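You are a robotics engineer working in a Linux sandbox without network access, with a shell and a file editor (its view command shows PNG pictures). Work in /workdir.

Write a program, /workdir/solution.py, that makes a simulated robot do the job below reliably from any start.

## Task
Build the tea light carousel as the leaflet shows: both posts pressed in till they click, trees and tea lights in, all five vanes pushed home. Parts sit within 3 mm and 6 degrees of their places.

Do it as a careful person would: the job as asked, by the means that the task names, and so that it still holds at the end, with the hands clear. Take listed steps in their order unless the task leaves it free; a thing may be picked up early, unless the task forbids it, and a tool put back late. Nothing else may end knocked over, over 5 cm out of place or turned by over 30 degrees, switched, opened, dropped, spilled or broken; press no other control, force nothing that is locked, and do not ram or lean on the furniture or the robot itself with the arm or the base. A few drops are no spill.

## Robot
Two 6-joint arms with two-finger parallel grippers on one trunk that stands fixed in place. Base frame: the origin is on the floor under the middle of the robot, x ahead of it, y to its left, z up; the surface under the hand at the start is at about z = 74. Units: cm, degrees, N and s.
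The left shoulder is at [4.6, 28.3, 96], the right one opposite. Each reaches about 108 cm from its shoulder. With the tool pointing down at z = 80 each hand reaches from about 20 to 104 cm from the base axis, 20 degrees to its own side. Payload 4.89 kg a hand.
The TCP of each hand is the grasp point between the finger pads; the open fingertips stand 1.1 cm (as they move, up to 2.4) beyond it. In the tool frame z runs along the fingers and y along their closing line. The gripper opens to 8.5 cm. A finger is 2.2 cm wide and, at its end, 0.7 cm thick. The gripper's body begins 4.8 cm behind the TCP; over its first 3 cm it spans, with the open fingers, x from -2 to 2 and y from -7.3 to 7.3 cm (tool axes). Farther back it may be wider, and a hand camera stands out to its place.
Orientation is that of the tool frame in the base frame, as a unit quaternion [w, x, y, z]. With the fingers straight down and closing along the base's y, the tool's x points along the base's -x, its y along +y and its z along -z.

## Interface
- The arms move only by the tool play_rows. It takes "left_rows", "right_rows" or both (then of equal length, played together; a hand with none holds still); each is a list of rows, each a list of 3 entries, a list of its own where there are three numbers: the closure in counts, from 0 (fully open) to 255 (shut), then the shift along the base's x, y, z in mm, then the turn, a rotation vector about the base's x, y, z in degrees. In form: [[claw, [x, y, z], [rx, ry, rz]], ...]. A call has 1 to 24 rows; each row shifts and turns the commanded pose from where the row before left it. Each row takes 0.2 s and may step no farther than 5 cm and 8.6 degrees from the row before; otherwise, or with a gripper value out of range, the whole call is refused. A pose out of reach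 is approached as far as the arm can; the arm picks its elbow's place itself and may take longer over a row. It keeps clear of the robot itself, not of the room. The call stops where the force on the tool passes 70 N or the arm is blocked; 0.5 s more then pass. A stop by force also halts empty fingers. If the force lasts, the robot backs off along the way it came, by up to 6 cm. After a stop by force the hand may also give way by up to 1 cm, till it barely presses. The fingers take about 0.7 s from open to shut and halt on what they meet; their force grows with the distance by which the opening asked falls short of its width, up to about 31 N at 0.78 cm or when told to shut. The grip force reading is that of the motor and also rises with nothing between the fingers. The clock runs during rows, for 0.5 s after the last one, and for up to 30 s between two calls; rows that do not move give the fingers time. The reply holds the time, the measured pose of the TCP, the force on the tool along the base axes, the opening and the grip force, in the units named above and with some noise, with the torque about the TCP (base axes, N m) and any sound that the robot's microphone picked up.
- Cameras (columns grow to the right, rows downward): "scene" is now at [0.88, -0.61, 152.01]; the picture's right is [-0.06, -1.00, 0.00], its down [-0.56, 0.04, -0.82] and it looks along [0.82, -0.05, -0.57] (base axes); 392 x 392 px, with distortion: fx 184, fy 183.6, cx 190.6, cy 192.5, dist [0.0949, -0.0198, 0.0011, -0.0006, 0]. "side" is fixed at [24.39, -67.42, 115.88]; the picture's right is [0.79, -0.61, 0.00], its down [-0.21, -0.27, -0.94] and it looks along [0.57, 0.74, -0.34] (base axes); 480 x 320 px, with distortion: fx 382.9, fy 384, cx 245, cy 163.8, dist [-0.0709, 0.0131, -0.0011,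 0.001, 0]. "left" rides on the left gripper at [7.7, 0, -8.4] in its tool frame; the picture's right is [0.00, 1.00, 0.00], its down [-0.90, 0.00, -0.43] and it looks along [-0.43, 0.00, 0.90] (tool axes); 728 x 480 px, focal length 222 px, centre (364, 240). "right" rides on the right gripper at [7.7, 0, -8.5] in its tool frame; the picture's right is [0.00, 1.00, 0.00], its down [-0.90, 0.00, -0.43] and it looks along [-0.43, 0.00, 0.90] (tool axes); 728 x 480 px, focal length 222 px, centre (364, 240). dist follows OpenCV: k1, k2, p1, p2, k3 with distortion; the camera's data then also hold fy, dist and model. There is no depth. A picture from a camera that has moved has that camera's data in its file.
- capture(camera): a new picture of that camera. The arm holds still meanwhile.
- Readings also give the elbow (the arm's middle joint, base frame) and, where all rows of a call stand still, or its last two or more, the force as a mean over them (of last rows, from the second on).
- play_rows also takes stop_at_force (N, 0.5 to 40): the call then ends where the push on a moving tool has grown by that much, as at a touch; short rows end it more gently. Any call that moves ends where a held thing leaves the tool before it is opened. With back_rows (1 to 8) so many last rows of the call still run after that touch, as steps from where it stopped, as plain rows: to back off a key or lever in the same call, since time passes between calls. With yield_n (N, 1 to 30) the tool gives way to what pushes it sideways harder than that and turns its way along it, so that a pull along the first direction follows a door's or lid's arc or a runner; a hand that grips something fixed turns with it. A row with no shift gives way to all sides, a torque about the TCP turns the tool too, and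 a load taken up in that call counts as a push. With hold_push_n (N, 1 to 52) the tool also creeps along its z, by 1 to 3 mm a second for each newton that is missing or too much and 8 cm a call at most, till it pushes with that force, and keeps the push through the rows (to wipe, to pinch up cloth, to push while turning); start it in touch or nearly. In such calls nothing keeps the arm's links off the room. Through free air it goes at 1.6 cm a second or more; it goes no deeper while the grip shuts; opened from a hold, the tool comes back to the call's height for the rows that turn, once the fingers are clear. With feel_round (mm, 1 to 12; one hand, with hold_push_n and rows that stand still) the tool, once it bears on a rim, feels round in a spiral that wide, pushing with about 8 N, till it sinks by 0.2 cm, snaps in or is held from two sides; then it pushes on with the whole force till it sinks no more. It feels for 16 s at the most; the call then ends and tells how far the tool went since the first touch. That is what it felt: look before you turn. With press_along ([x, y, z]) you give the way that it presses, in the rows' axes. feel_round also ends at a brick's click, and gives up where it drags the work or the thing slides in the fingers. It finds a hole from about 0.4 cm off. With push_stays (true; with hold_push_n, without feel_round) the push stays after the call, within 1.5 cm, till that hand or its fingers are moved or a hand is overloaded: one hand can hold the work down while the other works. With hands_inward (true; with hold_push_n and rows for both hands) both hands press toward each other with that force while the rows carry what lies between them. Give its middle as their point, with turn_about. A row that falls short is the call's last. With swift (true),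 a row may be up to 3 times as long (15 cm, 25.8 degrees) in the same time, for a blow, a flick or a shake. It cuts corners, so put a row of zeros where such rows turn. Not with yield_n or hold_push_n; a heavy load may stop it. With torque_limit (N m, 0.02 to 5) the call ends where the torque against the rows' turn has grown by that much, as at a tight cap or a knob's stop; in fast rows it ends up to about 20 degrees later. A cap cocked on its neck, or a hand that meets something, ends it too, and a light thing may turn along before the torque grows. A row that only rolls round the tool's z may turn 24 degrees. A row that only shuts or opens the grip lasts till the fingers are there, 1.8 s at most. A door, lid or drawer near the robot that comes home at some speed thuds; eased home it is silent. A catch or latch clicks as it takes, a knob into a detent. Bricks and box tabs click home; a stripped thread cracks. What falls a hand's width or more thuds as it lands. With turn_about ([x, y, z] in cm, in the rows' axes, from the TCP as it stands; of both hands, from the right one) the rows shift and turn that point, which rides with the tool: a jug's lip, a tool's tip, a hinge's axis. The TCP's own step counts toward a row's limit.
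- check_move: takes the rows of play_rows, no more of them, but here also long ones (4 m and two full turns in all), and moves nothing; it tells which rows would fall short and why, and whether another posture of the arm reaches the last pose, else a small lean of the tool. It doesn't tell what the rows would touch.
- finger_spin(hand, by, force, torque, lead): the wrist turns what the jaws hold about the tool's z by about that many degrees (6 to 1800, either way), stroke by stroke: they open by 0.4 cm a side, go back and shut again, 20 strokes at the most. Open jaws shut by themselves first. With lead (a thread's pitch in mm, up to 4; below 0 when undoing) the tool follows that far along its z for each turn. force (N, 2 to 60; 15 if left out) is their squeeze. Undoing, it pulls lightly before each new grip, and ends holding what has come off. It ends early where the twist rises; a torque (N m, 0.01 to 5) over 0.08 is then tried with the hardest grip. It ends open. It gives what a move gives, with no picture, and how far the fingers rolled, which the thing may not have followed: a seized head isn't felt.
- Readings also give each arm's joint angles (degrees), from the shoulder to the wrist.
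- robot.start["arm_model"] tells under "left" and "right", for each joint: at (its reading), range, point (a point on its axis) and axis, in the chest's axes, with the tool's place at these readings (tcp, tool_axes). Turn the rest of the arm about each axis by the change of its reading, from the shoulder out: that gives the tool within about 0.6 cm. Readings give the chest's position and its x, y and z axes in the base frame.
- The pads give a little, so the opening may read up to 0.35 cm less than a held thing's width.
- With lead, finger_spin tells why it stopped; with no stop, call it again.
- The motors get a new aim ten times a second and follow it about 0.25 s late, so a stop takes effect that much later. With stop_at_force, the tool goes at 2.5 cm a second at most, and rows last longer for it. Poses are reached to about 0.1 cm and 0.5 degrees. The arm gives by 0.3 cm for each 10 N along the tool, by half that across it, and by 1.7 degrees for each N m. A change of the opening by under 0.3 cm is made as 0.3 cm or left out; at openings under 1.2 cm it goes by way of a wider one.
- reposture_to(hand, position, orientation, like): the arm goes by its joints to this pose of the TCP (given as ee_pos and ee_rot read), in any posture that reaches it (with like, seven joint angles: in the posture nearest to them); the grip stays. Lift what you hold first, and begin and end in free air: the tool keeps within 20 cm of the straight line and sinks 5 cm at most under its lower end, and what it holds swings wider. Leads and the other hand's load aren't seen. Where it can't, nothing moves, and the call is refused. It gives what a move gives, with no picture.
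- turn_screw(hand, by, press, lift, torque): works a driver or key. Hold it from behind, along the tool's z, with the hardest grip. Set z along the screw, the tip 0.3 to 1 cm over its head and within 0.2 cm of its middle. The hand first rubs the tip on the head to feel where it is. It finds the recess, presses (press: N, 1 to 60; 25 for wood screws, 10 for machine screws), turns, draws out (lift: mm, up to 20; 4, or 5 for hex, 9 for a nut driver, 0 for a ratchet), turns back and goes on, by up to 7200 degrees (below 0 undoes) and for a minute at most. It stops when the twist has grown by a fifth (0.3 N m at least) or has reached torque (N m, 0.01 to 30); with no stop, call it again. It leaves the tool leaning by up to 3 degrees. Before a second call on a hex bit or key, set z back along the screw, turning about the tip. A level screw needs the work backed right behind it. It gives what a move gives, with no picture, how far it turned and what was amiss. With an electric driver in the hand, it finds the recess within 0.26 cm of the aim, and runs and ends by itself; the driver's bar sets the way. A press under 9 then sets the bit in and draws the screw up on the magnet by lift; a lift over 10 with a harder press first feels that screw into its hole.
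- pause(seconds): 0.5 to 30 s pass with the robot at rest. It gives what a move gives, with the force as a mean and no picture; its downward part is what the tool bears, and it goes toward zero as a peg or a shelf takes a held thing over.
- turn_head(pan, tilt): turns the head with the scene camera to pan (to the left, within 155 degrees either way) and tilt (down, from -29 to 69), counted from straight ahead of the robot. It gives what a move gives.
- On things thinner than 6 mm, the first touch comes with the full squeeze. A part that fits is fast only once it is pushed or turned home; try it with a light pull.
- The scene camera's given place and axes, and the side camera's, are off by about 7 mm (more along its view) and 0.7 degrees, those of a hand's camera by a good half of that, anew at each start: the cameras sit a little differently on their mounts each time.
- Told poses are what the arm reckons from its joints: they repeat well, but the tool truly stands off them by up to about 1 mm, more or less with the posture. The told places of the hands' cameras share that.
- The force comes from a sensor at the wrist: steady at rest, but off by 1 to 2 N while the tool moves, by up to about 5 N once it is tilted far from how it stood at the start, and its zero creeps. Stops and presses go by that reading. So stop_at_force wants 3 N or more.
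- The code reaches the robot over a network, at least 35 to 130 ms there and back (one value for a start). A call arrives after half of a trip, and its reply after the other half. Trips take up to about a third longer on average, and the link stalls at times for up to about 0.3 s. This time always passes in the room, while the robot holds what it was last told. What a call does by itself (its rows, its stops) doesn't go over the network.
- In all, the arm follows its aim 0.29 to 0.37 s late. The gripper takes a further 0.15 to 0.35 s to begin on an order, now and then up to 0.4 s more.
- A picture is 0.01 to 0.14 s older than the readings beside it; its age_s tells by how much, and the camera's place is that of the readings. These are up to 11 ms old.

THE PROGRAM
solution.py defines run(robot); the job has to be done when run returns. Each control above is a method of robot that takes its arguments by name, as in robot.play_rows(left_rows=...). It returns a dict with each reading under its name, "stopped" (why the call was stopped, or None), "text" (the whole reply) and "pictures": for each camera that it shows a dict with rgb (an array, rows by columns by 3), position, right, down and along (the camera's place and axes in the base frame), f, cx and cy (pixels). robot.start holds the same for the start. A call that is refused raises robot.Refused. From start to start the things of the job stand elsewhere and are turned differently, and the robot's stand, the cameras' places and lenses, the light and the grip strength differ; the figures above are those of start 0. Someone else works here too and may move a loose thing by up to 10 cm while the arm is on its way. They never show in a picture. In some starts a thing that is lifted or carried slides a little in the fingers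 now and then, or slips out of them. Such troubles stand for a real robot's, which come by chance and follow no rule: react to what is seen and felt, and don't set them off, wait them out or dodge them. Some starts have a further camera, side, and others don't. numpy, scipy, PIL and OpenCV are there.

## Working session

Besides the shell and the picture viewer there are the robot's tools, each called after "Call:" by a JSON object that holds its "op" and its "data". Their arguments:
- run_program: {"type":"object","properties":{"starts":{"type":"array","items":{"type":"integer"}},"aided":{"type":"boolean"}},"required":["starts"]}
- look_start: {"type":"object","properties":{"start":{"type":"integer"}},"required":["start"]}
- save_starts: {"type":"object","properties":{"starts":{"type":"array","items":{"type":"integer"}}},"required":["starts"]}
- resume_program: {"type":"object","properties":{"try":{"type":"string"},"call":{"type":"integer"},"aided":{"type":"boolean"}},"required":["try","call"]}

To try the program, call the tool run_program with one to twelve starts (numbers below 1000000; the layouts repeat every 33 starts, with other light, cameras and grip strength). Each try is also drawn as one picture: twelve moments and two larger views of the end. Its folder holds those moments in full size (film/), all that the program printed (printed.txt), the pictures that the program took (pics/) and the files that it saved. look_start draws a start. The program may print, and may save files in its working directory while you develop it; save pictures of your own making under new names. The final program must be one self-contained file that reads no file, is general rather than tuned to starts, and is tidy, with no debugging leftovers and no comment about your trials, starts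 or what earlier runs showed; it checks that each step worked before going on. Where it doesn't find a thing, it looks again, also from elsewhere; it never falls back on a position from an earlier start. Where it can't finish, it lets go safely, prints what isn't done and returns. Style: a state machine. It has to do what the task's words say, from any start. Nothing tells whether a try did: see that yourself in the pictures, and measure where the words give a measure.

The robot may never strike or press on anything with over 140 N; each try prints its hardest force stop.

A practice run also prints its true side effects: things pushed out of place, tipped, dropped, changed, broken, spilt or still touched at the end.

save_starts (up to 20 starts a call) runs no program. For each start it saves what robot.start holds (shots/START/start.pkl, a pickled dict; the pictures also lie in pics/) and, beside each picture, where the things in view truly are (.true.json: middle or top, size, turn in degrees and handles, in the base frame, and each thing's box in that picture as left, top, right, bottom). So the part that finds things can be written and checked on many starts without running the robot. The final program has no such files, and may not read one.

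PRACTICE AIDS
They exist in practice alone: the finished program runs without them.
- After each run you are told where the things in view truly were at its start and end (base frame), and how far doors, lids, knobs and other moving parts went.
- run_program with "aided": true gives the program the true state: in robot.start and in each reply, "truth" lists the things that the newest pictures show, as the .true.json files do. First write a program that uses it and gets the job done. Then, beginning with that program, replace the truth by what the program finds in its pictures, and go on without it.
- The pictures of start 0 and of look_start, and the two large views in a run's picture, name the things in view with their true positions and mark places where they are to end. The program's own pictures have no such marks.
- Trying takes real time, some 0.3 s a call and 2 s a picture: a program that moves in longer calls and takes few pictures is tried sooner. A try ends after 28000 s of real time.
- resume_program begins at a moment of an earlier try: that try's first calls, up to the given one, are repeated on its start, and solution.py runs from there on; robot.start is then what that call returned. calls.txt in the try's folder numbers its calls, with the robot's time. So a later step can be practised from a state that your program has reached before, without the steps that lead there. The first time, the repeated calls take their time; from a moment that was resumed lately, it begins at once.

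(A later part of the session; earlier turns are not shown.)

View /workdir/v/show.png

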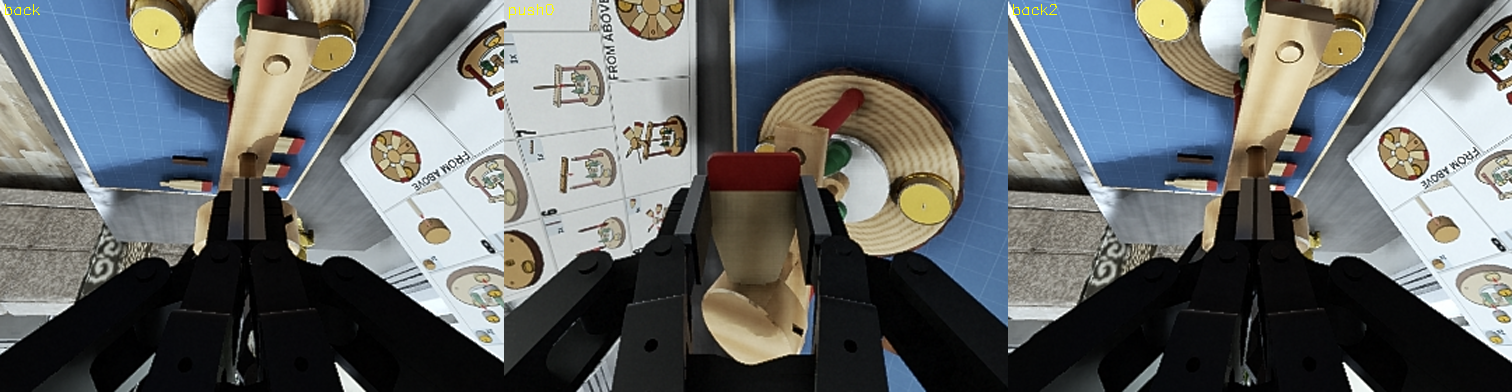

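```bash
cd /workdir; ls; ls src; wc -l src/*; ls runs
```

```text
pics
runs
shots
solution.py
src
start0
v
a_head.py
b_shapes.py
c_view.py
dev.py
e1.py
e2.py
e3.py
geo.py
mk.sh
mont.py
pr.sh
show.py
t1.py
t_cal.py
t_cal2.py
t_cal3.py
t_geo.py
t_ik.py
t_ik2.py
t_reach.py
t_vane.py
x2.py
x3.py
x4.py
x_lib.py
x_lib2.py
x_lib3.py
  141 src/a_head.py
  290 src/b_shapes.py
  209 src/c_view.py
   70 src/dev.py
   20 src/e1.py
   27 src/e2.py
   16 src/e3.py
   24 src/geo.py
    4 src/mk.sh
   17 src/mont.py
    1 src/pr.sh
    6 src/show.py
   20 src/t1.py
   29 src/t_cal.py
   27 src/t_cal2.py
    9 src/t_cal3.py
   42 src/t_geo.py
   30 src/t_ik.py
   12 src/t_ik2.py
    7 src/t_reach.py
    7 src/t_vane.py
   19 src/x2.py
   29 src/x3.py
   27 src/x4.py
   42 src/x_lib.py
   50 src/x_lib2.py
  133 src/x_lib3.py
 1308 total
003_start1
004_start0
005_start0
006_start0
007_start0
008_start0
009_start0
010_start0
011_start0
012_start0
012_start1
012_start2
012_start3
012_start33
012_start4
012_start66
012_start99
013_start33
014_start33
015_start33
016_start33
017_start33
018_start33
019_start33
020_start33
```

```bash
cd /workdir/src; cat a_head.py b_shapes.py
```

```text
import cv2
import numpy as np
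from scipy import ndimage
from scipy.spatial.transform import Rotation

UP = np.array([0.0, 0.0, 1.0])
HANDS = ("left", "right")


# --------------------------------------------------------------------------- geometry

def unit(v):
    v = np.asarray(v, float)
    return v / np.maximum(np.linalg.norm(v, axis=-1, keepdims=True), 1e-12)


def turn(rotvec_deg):
    """Rotation matrix of a rotation vector in degrees."""
    return cv2.Rodrigues(np.radians(np.asarray(rotvec_deg, float)))[0]


def turn_of(R):
    """Rotation vector, in degrees, of a rotation matrix."""
    return np.degrees(Rotation.from_matrix(R).as_rotvec())


def frame(R=None, p=(0.0, 0.0, 0.0)):
    T = np.eye(4)
    if R is not None:
        T[:3, :3] = R
    T[:3, 3] = p
    return T


def inverse(T):
    return frame(T[:3, :3].T, -T[:3, :3].T @ T[:3, 3])


def carry(T, points):
    return np.asarray(points, float) @ T[:3, :3].T + T[:3, 3]


def shifted(T, by):
    return frame(T[:3, :3], T[:3, 3] + np.asarray(by, float))


def yawed(deg, p=(0.0, 0.0, 0.0)):
    return frame(turn([0, 0, deg]), p)


def angle_between(a, b):
    return float(np.degrees(np.arccos(np.clip(unit(a) @ unit(b), -1, 1))))


def heading(v):
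    return float(np.degrees(np.arctan2(v[1], v[0])))


def wrap(deg, period=360.0):
    return (deg + period / 2) % period - period / 2


def swing(a, b):
    """The shortest rotation that takes direction a to direction b."""
    axis = np.cross(unit(a), unit(b))
    if np.linalg.norm(axis) < 1e-9:
        axis = np.cross(a, [0.3, 0.5, 0.8])
    return turn(unit(axis) * angle_between(a, b))


def tool_turn(yaw, pitch, roll=0.0):
    """Fingers down, leant forward by pitch toward yaw; at roll 0 the camera is underneath."""
    return turn([0, 0, yaw]) @ turn([0, -pitch, 0]) @ np.diag([-1.0, 1.0, -1.0]) @ turn([0, 0, roll])


# --------------------------------------------------------------------------- kinematics

class Kinematics:
    """Closed-form model of one arm in the posture family in which it starts.

    A posture is (swivel, shoulder, forearm, wrist pitch, wrist yaw, roll) in degrees.
    """

    def __init__(self, start, hand):
        model = start["arm_model"][hand]
        chest = frame(np.array(start["chest axes"]).T, start["chest position"])
        real = [i for i, axis in enumerate(model["axis"]) if np.any(axis)]
        points = carry(chest, np.array(model["point"])[real])
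        axes = unit(np.array(model["axis"])[real] @ chest[:3, :3].T)
        tcp = carry(chest, model["tcp"])
        across = unit(axes[1] * [1, 1, 0])
        flat = points - np.outer(points @ across, across)
        wrist = points[4] + axes[4] * ((points[5] - points[4]) @ axes[4])
        self.shoulder = np.array([points[0, 0], points[0, 1], points[1, 2]])
        self.upper = np.linalg.norm(flat[2] - flat[1])
        self.fore = np.linalg.norm(flat[3] - flat[2])
        self.link = np.linalg.norm(wrist - across * (wrist @ across) - flat[3])
        self.offset = (wrist - self.shoulder) @ across
        self.tool = np.linalg.norm(tcp - wrist)

    def solve(self, T):
        """Postures for tool poses T (..., 4, 4), and by how many cm each lies within reach."""
        z, x = T[..., :3, 2], T[..., :3, 0]
        wrist = T[..., :3, 3] - self.tool * z - self.shoulder
        rho = np.maximum(np.hypot(wrist[..., 0], wrist[..., 1]), 15.0)
        swivel = np.arctan2(wrist[..., 1], wrist[..., 0]) - np.arcsin(self.offset / rho)
        out = np.stack([np.cos(swivel), np.sin(swivel), 0 * swivel], -1)
        across = np.cross(UP, out)
        link = unit(np.cross(z, across))
        end = wrist - self.link * link
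        r, h = np.sum(end * out, -1), end[..., 2]
        span = np.hypot(r, h)
        a, b = self.upper, self.fore
        rise = np.arctan2(h, r)
        upper = rise + np.arccos(np.clip((a * a + span ** 2 - b * b) / (2 * a * span), -1, 1))
        fore = rise - np.arccos(np.clip((b * b + span ** 2 - a * a) / (2 * b * span), -1, 1))
        pitch = np.arctan2(link[..., 2], np.sum(link * out, -1))
        lean = np.arcsin(np.clip(np.sum(z * across, -1), -1, 1))
        roll = np.arctan2(np.sum(np.cross(-link, x) * z, -1), np.sum(-link * x, -1))
        q = np.degrees(np.stack([swivel, upper, fore, pitch, lean, roll], -1))
        bend = q[..., 3] - q[..., 2]
        limits = np.minimum.reduce([171 - np.abs(q[..., 5]), 64 - np.abs(q[..., 4]), 150 - bend, bend + 45])
        return q, np.minimum.reduce([a + b - 0.1 - span, span - 32, limits / 4])

    def place(self, q):
        """Tool poses and the points (elbow, forearm end, wrist elbow, wrist) of postures q (..., 6)."""
        swivel, upper, fore, pitch, lean, roll = np.moveaxis(np.radians(q), -1, 0)[..., None]
        out = np.concatenate([np.cos(swivel), np.sin(swivel), 0 * swivel], -1)
        across = np.cross(UP, out)
        elbow = self.shoulder + self.upper * (np.cos(upper) * out + np.sin(upper) * UP)
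        end = elbow + self.fore * (np.cos(fore) * out + np.sin(fore) * UP)
        link = np.cos(pitch) * out + np.sin(pitch) * UP
        corner = end + self.offset * across
        wrist = corner + self.link * link
        z = np.cos(lean) * np.cross(across, link) + np.sin(lean) * across
        x = -np.cos(roll) * link - np.sin(roll) * np.cross(z, link)
        T = np.zeros(np.shape(q)[:-1] + (4, 4))
        T[..., :3, :] = np.stack([x, np.cross(z, x), z, wrist + self.tool * z], -1)
        T[..., 3, 3] = 1
        return T, np.stack([elbow, end, corner, wrist], -2)


# --------------------------------------------------------------------------- shapes

OUTLINE, CREASE, HOLE, PAINT = range(4)


class Shape:
    """A rigid thing: edges that a camera can find, solids that hide them, and blocks to keep clear of.

    Each edge sample holds its point, tangent, the normals of its two faces, the way out of the
    material, and its kind.
    """

    def __init__(self, spacing=0.18):
        self.spacing = spacing
        self.edges = np.zeros((0, 16))
        self.cones = []
        self.lathes = []
        self.prisms = []
        self.blocks = np.zeros((0, 7))
        self.reach = 0.0

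    def add(self, points, tangents, normal_a, normal_b, outward, kind):
        columns = np.broadcast_arrays(points, unit(tangents), normal_a, normal_b, unit(outward))
        self.edges = np.vstack([self.edges, np.hstack(columns + (np.full((len(points), 1), kind),))])
        self.reach = max(self.reach, 2 * np.linalg.norm(points, axis=1).max())

    def ring(self, centre, radius, normal_a, normal_b, kind):
        """A level circle; the normals are given as (radial, up)."""
        phi = np.linspace(0, 2 * np.pi, max(24, int(2 * np.pi * radius / self.spacing)), endpoint=False)
        out = np.stack([np.cos(phi), np.sin(phi), 0 * phi], 1)
        a, b = (n[0] * out + n[1] * UP for n in (normal_a, normal_b))
        self.add(np.asarray(centre) + radius * out, np.cross(UP, out), a, b, -out if kind == HOLE else a + b, kind)
        return self

    def hole(self, centre, radius, facing=1):
        return self.ring(centre, radius, (0, facing), (0, facing), HOLE)

    def line(self, a, b, normal_a, normal_b, outward, kind):
        a, b = np.asarray(a, float), np.asarray(b, float)
        count = max(1, int(round(np.linalg.norm(b - a) / self.spacing)))
        self.add(a + np.outer((np.arange(count) + 0.5) / count, b - a), b - a, normal_a, normal_b, outward, kind)
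        return self

    def lathe(self, profile, at=(0.0, 0.0), creases=(), plain=()):
        """A turned solid with the given (radius, height) profile, listed from the bottom up."""
        profile = np.array([(0, profile[0][1])] + list(profile) + [(0, profile[-1][1])], float)
        steps = np.diff(profile, axis=0)
        normals = unit(np.stack([steps[:, 1], -steps[:, 0]], 1))
        for i, (radius, z) in enumerate(profile[1:-1]):
            convex = steps[i, 0] * steps[i + 1, 1] - steps[i, 1] * steps[i + 1, 0] > 0
            if radius > 0.1 and i not in plain and (convex or i in creases):
                self.ring((*at, z), radius, normals[i], normals[i + 1], CREASE if i in creases else OUTLINE)
        for a, b, normal in zip(profile[:-1], profile[1:], normals):
            if b[1] - a[1] > 0.15:
                count = max(1, int(round(np.linalg.norm(b - a) / self.spacing)))
                for s in (np.arange(count) + 0.5) / count:
                    self.cones.append((*at, *(a + s * (b - a)), *normal))
        self.lathes.append((np.array(at), profile[1:-1, 1] + 1e-6 * np.arange(len(profile) - 2), profile[1:-1, 0]))
        self.reach = max(self.reach, 2 * (np.linalg.norm(profile, axis=1).max() + np.linalg.norm(at)))
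        return self

    def prism(self, corners, bottom, top, top_kind=OUTLINE):
        """An upright solid over a polygon that is listed counter-clockwise."""
        corners = np.array(corners, float)
        for a, b in zip(corners, np.roll(corners, -1, 0)):
            side = unit([b[1] - a[1], a[0] - b[0], 0])
            self.line((*a, top), (*b, top), side, UP, side + UP, top_kind)
            self.line((*a, bottom), (*b, bottom), side, -UP, side - UP, OUTLINE)
        self.prisms.append((corners, bottom, top))
        return self

    def block(self, bottom, top, radius=0.0, half=(0.0, 0.0), at=(0.0, 0.0)):
        """An upright box with rounded corners; with no half sizes, a cylinder."""
        self.blocks = np.vstack([self.blocks, [*at, (bottom + top) / 2, *half, (top - bottom) / 2, radius]])
        return self

    def distance(self, points):
        """Signed distance of points from the blocks."""
        gap = np.abs(points[..., None, :] - self.blocks[:, :3]) - self.blocks[:, 3:6]
        side = np.hypot(np.maximum(gap[..., 0], 0), np.maximum(gap[..., 1], 0)) - self.blocks[:, 6]
        side += np.minimum(np.maximum(gap[..., 0], gap[..., 1]), 0)
        outside = np.hypot(np.maximum(side, 0), np.maximum(gap[..., 2], 0))
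        return (outside + np.minimum(np.maximum(side, gap[..., 2]), 0)).min(-1)

    def balls(self):
        """Balls (x, y, z, radius) that together stand for the blocks."""
        balls = []
        for x, y, z, hx, hy, hz, radius in self.blocks:
            r = min(max(radius, min(hx, hy)), hz, 1.0)
            spans = [np.linspace(-h, h, 1 + int(np.ceil(2 * h / 0.9))) for h in np.maximum([hx + radius - r, hy + radius - r, hz - r], 0)]
            if radius > r:
                phi = np.linspace(0, 2 * np.pi, int(6 * radius) + 4, endpoint=False)
                spots = [(k * (radius - r) * np.cos(a), k * (radius - r) * np.sin(a)) for a in phi for k in (1, 0.5)[:1 + (radius > 2.2)]]
            else:
                spots = [(a, b) for a in spans[0] for b in spans[1]]
            balls += [(x + a, y + b, z + c, r) for a, b in spots for c in spans[2]]
        return np.array(balls)

    def contains(self, points, skin=0.03):
        x, y, z = np.moveaxis(points, -1, 0)
        inside = np.zeros(x.shape, bool)
        for at, heights, radii in self.lathes:
            level = (z > heights[0] + skin) & (z < heights[-1] - skin)
            inside[level] |= np.hypot(x[level] - at[0], y[level] - at[1]) < np.interp(z[level], heights, radii) - skin
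        for corners, bottom, top in self.prisms:
            level = (z > bottom + skin) & (z < top - skin)
            u, v = x[level], y[level]
            odd = np.zeros(u.shape, bool)
            for a, b in zip(corners, np.roll(corners, -1, 0)):
                if a[1] != b[1]:
                    odd ^= ((a[1] > v) != (b[1] > v)) & (u < a[0] + (v - a[1]) * (b[0] - a[0]) / (b[1] - a[1]))
            inside[level] |= odd
        return inside

    def seen_from(self, eye):
        """Points, tangents, outward directions and kinds of the edges in sight of eye."""
        e = self.edges
        sight = unit(eye - e[:, :3])
        a, b, kind = np.sum(e[:, 6:9] * sight, 1), np.sum(e[:, 9:12] * sight, 1), e[:, 15]
        contour = (a > 0) != (b > 0)
        keep = np.where(kind >= HOLE, a > 0.25, contour | ((kind == CREASE) & (np.minimum(a, b) > 0)))
        found = [np.column_stack([e[:, :6], e[:, 12:15], np.where(contour & (kind == CREASE), OUTLINE, kind)])[keep]]
        if self.cones:
            x, y, radius, z, n_out, n_up = np.array(self.cones).T
            cosine = (radius - n_up * (eye[2] - z) / n_out) / np.maximum(np.hypot(eye[0] - x, eye[1] - y), 1e-6)
            for sign in (-1, 1):
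                phi = np.arctan2(eye[1] - y, eye[0] - x) + sign * np.arccos(np.clip(cosine, -1, 1))
                c, s = np.cos(phi), np.sin(phi)
                found.append(np.column_stack([x + radius * c, y + radius * s, z, -n_up * c, -n_up * s, n_out,
                                              n_out * c, n_out * s, n_up, 0 * z + OUTLINE])[np.abs(cosine) < 0.95])
        found = np.vstack(found)
        steps = 0.12 * 1.12 ** np.arange(44)
        rays = found[:, None, :3] + steps[steps < self.reach, None] * unit(eye - found[:, :3])[:, None]
        found = found[~self.contains(rays).any(1)]
        return found[:, :3], found[:, 3:6], found[:, 6:9], found[:, 9].astype(int)


# Sizes of the kit, in cm. A part's origin lies on its axis, at its lowest point unless noted.
MAT_RISE = 0.87            # the board's mat above the table
BASE_RISE = 2.0            # the base's top above the mat
POST_SPAN, CUP_SPAN, TREE_SPAN = 7.2, 6.9, 2.9
BEARING_TOP = 1.0
PIN, DISC, BOSS = 0.9, 0.77, 2.27
TREE_PEG, POST_PEG, POST_SHOULDER = 0.7, 1.2, 12.2
HUB_RADIUS, HUB_HEIGHT, SLOT_HEIGHT, SLOT_SLANT = 2.6, 2.0, 1.0, 30.0
TAB = 1.45


def base_shape():
    """Origin in the middle of the top face; x runs through the cups and y through the post holes."""
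    shape = Shape(0.08).lathe([(0.89, 0), (0.89, BEARING_TOP)], creases=(1,)).hole((0, 0, BEARING_TOP), 0.3)
    shape.block(-BASE_RISE, 0, 9.3).block(0, BEARING_TOP, 0.9)
    for sign in (-1, 1):
        shape.spacing = 0.08
        shape.hole((0, sign * POST_SPAN, 0), 0.485)
        shape.spacing = 0.4
        shape.lathe([(2.09, 0), (2.09, 0.4)], at=(sign * CUP_SPAN, 0)).block(0, 0.4, 2.1, at=(sign * CUP_SPAN, 0))
    return shape


def turntable_shape():
    """Origin in the middle of the disc's underside; x runs through the trees' holes."""
    shape = Shape(0.2).lathe([(0.25, -PIN), (0.25, 0), (4.19, 0), (4.19, DISC - 0.06), (4.13, DISC)], plain=(0,))
    shape.spacing = 0.1
    shape.lathe([(1.075, DISC), (1.075, BOSS)], creases=(0, 1)).hole((0, 0, BOSS), 0.5)
    shape.hole((TREE_SPAN, 0, DISC), 0.385).hole((-TREE_SPAN, 0, DISC), 0.385)
    return shape.block(-PIN, 0, 0.25).block(0, DISC, 4.2).block(DISC, BOSS, 1.08)


def tree_shape():
    shape = Shape(0.1).lathe([(0.35, 0), (0.35, TREE_PEG), (1.08, TREE_PEG), (1.08, 1.63), (0.82, 1.92), (0.95, 2.07),
                              (0.78, 3.0), (0.62, 3.25), (0.67, 3.4), (0.56, 3.95), (0.03, 5.19)])
    return shape.block(0, TREE_PEG, 0.35).block(TREE_PEG, 2.4, 1.08).block(2.4, 4.0, 0.85).block(4.0, 5.2, 0.5)


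def light_shape():
    """The cup mirrors its surroundings, so only its rim and the wax are looked for."""
    shape = Shape(0.12).ring((0, 0, 1.6), 1.9, (0, 1), (0, 1), PAINT)
    return shape.block(0, 1.6, 1.9).block(1.6, 2.2, 0.1)


def post_shape():
    shape = Shape(0.15).lathe([(0.35, 0), (0.45, 0.12), (0.45, POST_PEG), (0.87, POST_PEG), (0.87, 2.05), (0.6, 2.5),
                               (0.69, 2.8), (0.69, 11.2), (0.6, 11.4), (0.78, 11.9), (0.78, POST_SHOULDER),
                               (0.47, POST_SHOULDER), (0.47, 13.1), (0.3, 13.4)])
    return shape.block(0, 13.4, 0.47).block(POST_PEG, 2.4, 0.88).block(2.4, POST_SHOULDER, 0.76)


def bridge_shape():
    """x runs along the bar."""
    shape = Shape(0.2).prism([(-8.7, -1.3), (8.7, -1.3), (8.7, 1.3), (-8.7, 1.3)], 0, 1.0)
    shape.spacing = 0.08
    for x, radius in ((-POST_SPAN, 0.5), (0, 0.58), (POST_SPAN, 0.5)):
        shape.hole((x, 0, 1.0), radius)
    return shape.block(0, 1.0, half=(8.7, 1.3))


def spindle_shape():
    return Shape(0.15).lathe([(0.38, 0), (0.48, 0.12), (0.48, 14.88), (0.38, 15.0)]).block(0, 15.0, 0.5)


def slot_frame(index):
    """A slot's mouth in the hub's frame: x points outward and z is the normal of the vane that it takes."""
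    return yawed(72 * index) @ frame(turn([SLOT_SLANT, 0, 0]), (HUB_RADIUS, 0, SLOT_HEIGHT))


def hub_shape(slots=True):
    r, h = HUB_RADIUS, HUB_HEIGHT
    shape = Shape(0.16).lathe([(r - 0.09, 0), (r, 0.09), (r, h - 0.09), (r - 0.09, h)]).block(0, h, r)
    corners = np.array([(-0.62, -0.16), (0.62, -0.16), (0.62, 0.16), (-0.62, 0.16)])
    for index in range(5 * slots):
        slot = slot_frame(index)
        for a, b in zip(corners, np.roll(corners, -1, 0)):
            count = int(np.linalg.norm(b - a) / 0.07)
            flat = a + np.outer((np.arange(count) + 0.5) / count, b - a)
            points = carry(slot, np.column_stack([0 * flat[:, 0], flat]))
            points -= np.outer(r - np.sqrt(2 * r * r - np.sum(points[:, :2] ** 2, 1)), slot[:3, 0])
            normal = unit(points * [1, 1, 0])
            inward = slot[:3, :3] @ [0, a[1] - b[1], b[0] - a[0]]
            shape.add(points, np.gradient(points, axis=0), normal, normal, inward, HOLE)
    return shape


def vane_shape():
    """Origin in the middle of the tab's end; x runs along the blade."""
    half = [(0, 0.45), (0.2, 0.6), (TAB, 0.6), (TAB, 0.92), (TAB + 0.25, 1.17), (4.42, 1.78), (7.9, 1.73), (8.15, 1.53)]
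    shape = Shape(0.12).prism([(x, -y) for x, y in half] + half[::-1], -0.15, 0.15)
    shape.line((6.55, -1.5, 0.15), (6.55, 1.5, 0.15), UP, UP, (1, 0, 0), PAINT)
    shape.block(-0.15, 0.15, half=(0.75, 0.6), at=(0.75, 0)).block(-0.15, 0.15, half=(0.75, 1.4), at=(2.2, 0))
    return shape.block(-0.15, 0.15, half=(2.6, 1.78), at=(5.55, 0))


SHAPES = {"base": base_shape(), "turntable": turntable_shape(), "tree": tree_shape(), "light": light_shape(),
          "post": post_shape(), "bridge": bridge_shape(), "spindle": spindle_shape(), "hub": hub_shape(),
          "vane": vane_shape()}


# --------------------------------------------------------------------------- the gripper

PAD_HALF = 1.1


def fingertip(width):
    """How far the fingertips stand beyond the TCP."""
    return np.sqrt(5.75 ** 2 - (width / 2 - 0.57) ** 2) - 3.32


def gripper_bars(width):
    """One half of the gripper as bars: two (y, z) ends, half the width along x and half the thickness."""
    y, tip = width / 2, fingertip(width)
    knuckle = (5.4 + 0.1 * width, -6.1 - 0.3 * width)
    return [((y + 0.37, tip), (y + 0.37, tip - 3.8), PAD_HALF, 0.37),
            ((y + 0.55, tip - 1.0), (y + 1.15, tip - 4.6), 1.0, 0.45),
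            ((y + 0.3, tip - 4.5), (y + 3.1, tip - 5.2), 1.0, 0.65),
            ((y + 0.9, tip - 3.9), (1.32, -7.75), 1.9, 0.65),
            ((y + 2.4, tip - 4.5), knuckle, 1.4, 0.75),
            ((1.3, -4.8), (1.3, -9.0), 1.9, 1.3)]


def gripper_balls(width):
    """Balls (x, y, z, radius) in the tool frame that stand for the hand with its camera."""
    balls = []
    for a, b, half, thick in gripper_bars(width):
        a, b = np.array(a), np.array(b)
        a = a + unit(b - a) * min(thick, 0.6) * 0.75
        for s in np.linspace(0, 1, 1 + int(np.linalg.norm(b - a) / (1.9 * thick))):
            y, z = a + s * (b - a)
            for x in np.linspace(-1, 1, 2 + (half > 2.2 * thick)) * (half - 0.8 * thick):
                balls += [(x, y, z, thick), (x, -y, z, thick)]
    balls += [(0, 0, z, 4.0) for z in (-11.0, -13.5, -16.0, -18.5)] + [(0, 0, -21.0, 4.3), (0, 0, -24.5, 5.2)]
    balls += [(0, y, -8.6, 2.0) for y in (-3.8, 3.8)] + [(5.4, 0, -11.0, 1.4), (-4.0, 0, -11.5, 1.2)]
    balls += [(8.25 + 0.9 * x, y, -9.55 + 0.43 * x, 1.55) for x in (-1.0, 1.0) for y in (-1.0, 1.0)]
    return np.array(balls)


def behind_gripper(eye, points, width, margin=0.12):
    """Which points the gripper hides from eye, all in the tool frame."""
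    hidden = np.zeros(len(points), bool)
    for a, b, half, thick in gripper_bars(width):
        for side in (-1, 1):
            a3, b3 = np.array([0, side * a[0], a[1]]), np.array([0, side * b[0], b[1]])
            along = unit(b3 - a3)
            axes = np.array([[1, 0, 0], np.cross(along, [1, 0, 0]), along])
            size = np.array([half, thick, np.linalg.norm(b3 - a3) / 2]) + margin
            start, way = axes @ (eye - (a3 + b3) / 2), (points - eye) @ axes.T + 1e-9
            enter, leave = (-np.sign(way) * size - start) / way, (np.sign(way) * size - start) / way
            hidden |= enter.max(1) < np.minimum(leave.min(1), 1)
    return hidden
```

```bash
cd /workdir/src; cat c_view.py
```

```text
# --------------------------------------------------------------------------- pictures and fitting

class Eye:
    """What is known about one hand's camera: its pose in the tool frame and its colour cast."""

    def __init__(self, mount):
        self.mount = mount
        self.gains = np.ones(3, np.float32)


class View:
    """One picture of a hand camera."""

    def __init__(self, picture, eye, tool, width):
        self.eye, self.tool, self.width = eye, tool, width
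        self.raw = picture["rgb"]
        self.f, self.centre = picture["f"], np.array([picture["cx"], picture["cy"]]) - 0.5
        self.rgb = self.raw.astype(np.float32)

    @property
    def pose(self):
        return self.tool @ self.eye.mount

    def project(self, points):
        local = carry(inverse(self.pose), points)
        return self.centre + self.f * local[..., :2] / np.maximum(local[..., 2:], 1e-3)

    def rays(self, pixels):
        flat = (np.asarray(pixels, float) - self.centre) / self.f
        return unit(np.concatenate([flat, np.ones_like(flat[..., :1])], -1) @ self.pose[:3, :3].T)

    def at_height(self, pixels, z):
        rays, origin = self.rays(pixels), self.pose[:3, 3]
        return origin + rays * ((z - origin[2]) / np.minimum(rays[..., 2:], -1e-3))

    def frames(self, pixels, border=3):
        size = np.array(self.raw.shape[1::-1])
        return np.all((pixels >= border) & (pixels < size - border), -1)

    def shows(self, points):
        """Which points lie in the picture and are not behind the fingers."""
        hidden = behind_gripper(self.eye.mount[:3, 3], carry(inverse(self.tool), points), self.width)
        return self.frames(self.project(points)) & ~hidden

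    def colours(self, pixels):
        pixels = pixels.astype(np.float32)
        return cv2.remap(self.rgb, pixels[..., 0], pixels[..., 1], cv2.INTER_CUBIC, borderMode=cv2.BORDER_REPLICATE)


class Match:
    """The picture's edges that lie across the edges of a posed shape."""

    def __init__(self, shape, pose, view, span, others=()):
        self.view = view
        points, tangents, outward, kinds = shape.seen_from(carry(inverse(pose), view.pose[:3, 3]))
        world = carry(pose, points)
        pixels = view.project(world)
        along = view.project(carry(pose, points + 0.01 * tangents)) - pixels
        keep = view.shows(world) & (np.linalg.norm(along, axis=1) > 0.02)
        for other in others:
            keep[keep] = ~other.hides(view.pose[:3, 3], world[keep])
        self.points, self.kinds, pixels, along = points[keep], kinds[keep], pixels[keep], unit(along[keep])
        self.count = len(pixels)
        if not self.count:
            return
        across = along[:, ::-1] * [1, -1]
        out = view.project(carry(pose, self.points + 0.01 * outward[keep])) - pixels
        self.across = across * np.where(np.sum(across * out, 1) < 0, -1, 1)[:, None]
        self.pixels = pixels
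        offsets = np.arange(-round(2 * span) - 5, round(2 * span) + 6) * 0.5
        line = pixels[:, None] + offsets[None, :, None] * self.across[:, None]
        profile = np.maximum(sum(view.colours(line + s * along[:, None]) for s in (-0.8, 0.0, 0.8)) / 3, 0)
        slope = np.linalg.norm(ndimage.gaussian_filter1d(profile, 1.0, axis=1, order=1), axis=2)
        before, here, after = slope[:, 4:-6], slope[:, 5:-5], slope[:, 6:-4]
        peak = (here > before) & (here >= after)
        self.offsets = offsets[5:-5] + 0.25 * (before - after) / np.minimum(before - 2 * here + after, -1e-6) * peak
        inner, outer = (profile[:, :-10] + profile[:, 2:-8]) / 2, (profile[:, 8:-2] + profile[:, 10:]) / 2
        light_in, light_out = inner.sum(2) + 40, outer.sum(2) + 40
        tint = np.linalg.norm((inner + 13) / light_in[..., None] - (outer + 13) / light_out[..., None], axis=2)
        step = np.log(light_out / light_in)
        kind = self.kinds[:, None]
        strength = np.where(kind == HOLE, 1.6 * np.maximum(-step, 0) + 2 * tint * (step < 0),
                            6 * tint + np.where(kind == CREASE, 1.2, 0.5) * np.abs(step))
        sharp = np.clip(here / (0.1 * np.linalg.norm(outer - inner, axis=2) + 1), 0, 1) ** 2
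        self.strength = peak * sharp * np.tanh(strength) ** 2 * view.frames(line[:, 5:-5], 1)

    def residuals(self, pose, sigma):
        """For each sample: how far its likeliest edge lies, the weight of that, and the sample in camera axes."""
        world = carry(pose, self.points)
        gaps = self.offsets - np.sum((self.view.project(world) - self.pixels) * self.across, 1)[:, None]
        likely = self.strength * np.exp(-0.5 * (gaps / sigma) ** 2)
        best = likely.argmax(1)[:, None]
        weight = np.take_along_axis(likely, best, 1)[:, 0]
        local = carry(inverse(self.view.pose), world)
        slope = np.column_stack([self.across, -np.sum(self.across * local[:, :2], 1) / local[:, 2]])
        return np.take_along_axis(gaps, best, 1)[:, 0], weight / (weight + 0.08), local, slope * self.view.f / local[:, 2:]


class Thing:
    """A shape at a pose."""

    def __init__(self, kind, pose, shape=None):
        self.kind, self.pose = kind, pose
        self.shape = shape or SHAPES[kind]
        self.placed = False
        low = (self.shape.blocks[:, :3] - self.shape.blocks[:, 3:6] - self.shape.blocks[:, 6:] * [1, 1, 0]).min(0)
        high = (self.shape.blocks[:, :3] + self.shape.blocks[:, 3:6] + self.shape.blocks[:, 6:] * [1, 1, 0]).max(0)
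        self.centre, self.half = (low + high) / 2, (high - low) / 2

    @property
    def middle(self):
        return carry(self.pose, self.centre)

    def clearance(self, points, radii=0.0, cap=4.0):
        """Distance of balls from this thing, up to cap."""
        local = carry(inverse(self.pose), points)
        radii = np.broadcast_to(radii, local.shape[:-1])
        near = (np.abs(local - self.centre) - self.half).max(-1) < cap + radii
        gaps = np.full(near.shape, cap)
        gaps[near] = np.minimum(self.shape.distance(local[near]) - radii[near], cap)
        return gaps

    def hides(self, eye, points):
        """Which points this thing hides from eye."""
        sight = unit(eye - points)
        radius = np.linalg.norm(self.half)
        depth = np.sum((self.middle - points) * sight, 1)
        hidden = (np.linalg.norm(self.middle - points - depth[:, None] * sight, axis=1) < radius) & (depth > -radius)
        steps = np.maximum(depth[hidden, None] + np.arange(-radius, radius, 0.2), 0.15)
        rays = points[hidden, None] + steps[..., None] * sight[hidden, None]
        hidden[hidden] = (self.clearance(rays, cap=0.2) < 0.02).any(1)
        return hidden


FINE = (2.0, 1.3, 0.9, 0.7)
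WIDE = (6.0, 4.0, 3.0) + FINE
PIXEL_NOISE = 1.5


def nudged(pose, step):
    """The pose shifted by step[:3] and turned about its origin by step[3:]."""
    return frame(turn(step[3:6]) @ pose[:3, :3], pose[:3, 3] + step[:3])


def leeway(shift, tilt, spin=None, axes=None):
    """How far a pose may be off, in cm and degrees along the given axes, as an information matrix."""
    sigmas = np.concatenate([np.broadcast_to(shift, 3), np.broadcast_to(tilt, 2), [np.max(tilt) if spin is None else spin]])
    both = np.kron(np.eye(2), np.eye(3) if axes is None else axes[:3, :3])
    return both @ np.diag(sigmas ** -2.0) @ both.T


def equations(match, pose, sigma):
    """Weighted pixel gaps, and their slopes by the pose and by the camera's mount."""
    gaps, weights, local, slope = match.residuals(pose, sigma)
    root = np.sqrt(weights) / max(PIXEL_NOISE, sigma)
    world = slope @ match.view.pose[:3, :3].T
    by_pose = np.hstack([world, np.radians(np.cross(match.points @ pose[:3, :3].T, world))])
    by_mount = -np.hstack([slope, np.radians(np.cross(local, slope))])
    return gaps * root, by_pose * root[:, None], by_mount * root[:, None]


def fit(shape, guess, views, prior, sigmas=FINE, others=(), start=None):
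    """The pose near guess at which the shape's edges best meet those in the views, and the share that does."""
    pose = guess if start is None else start
    for sigma in sigmas:
        matches = [m for m in (Match(shape, pose, view, 2.5 * sigma + 1, others) for view in views) if m.count]
        if not matches:
            return pose, 0.0
        for _ in range(3):
            off = np.concatenate([guess[:3, 3] - pose[:3, 3], turn_of(guess[:3, :3] @ pose[:3, :3].T)])
            normal, pull = prior.copy(), prior @ off
            for match in matches:
                gaps, slopes, _ = equations(match, pose, sigma)
                normal += slopes.T @ slopes
                pull += slopes.T @ gaps
            pose = nudged(pose, np.linalg.solve(normal, pull))
    weights = np.concatenate([match.residuals(pose, 0.7)[1] for match in matches])
    return pose, float(weights.sum() / max(len(weights), 25))


def calibrate(eye, things, views):
    """Finds the camera's mount, together with the poses of level things, from views with different turns."""
    first, guesses = eye.mount.copy(), [thing.pose for thing in things]
    size = 6 * (len(things) + 1)
    for sigma in (7.0, 5.0, 4.0, 3.0, 2.0, 1.5, 1.0, 0.8):
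        matches = [(i, Match(thing.shape, thing.pose, view, 2.5 * sigma + 1)) for i, thing in enumerate(things) for view in views]
        for _ in range(3):
            normal, pull = np.zeros((size, size)), np.zeros(size)
            back = inverse(eye.mount) @ first
            offs = [np.concatenate([back[:3, 3], turn_of(back[:3, :3])])]
            offs += [np.concatenate([g[:3, 3] - t.pose[:3, 3], turn_of(g[:3, :3] @ t.pose[:3, :3].T)]) for g, t in zip(guesses, things)]
            for k, off in enumerate(offs):
                prior = leeway(1.0, 0.03, 3.0) if k else leeway(0.6, 0.6)
                normal[6 * k:6 * k + 6, 6 * k:6 * k + 6] = prior
                pull[6 * k:6 * k + 6] = prior @ off
            for i, match in matches:
                if match.count:
                    gaps, by_pose, by_mount = equations(match, things[i].pose, sigma)
                    slopes = np.zeros((len(gaps), size))
                    slopes[:, :6], slopes[:, 6 * i + 6:6 * i + 12] = by_mount, by_pose
                    normal += slopes.T @ slopes
                    pull += slopes.T @ gaps
            step = np.linalg.solve(normal, pull).reshape(-1, 6)
            eye.mount = eye.mount @ frame(turn(step[0, 3:]), step[0, :3])
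            for thing, change in zip(things, step[1:]):
                thing.pose = nudged(thing.pose, change)
    return min(np.mean(match.residuals(things[0].pose, 0.7)[1]) if match.count else 0.0 for i, match in matches if i == 0)
```

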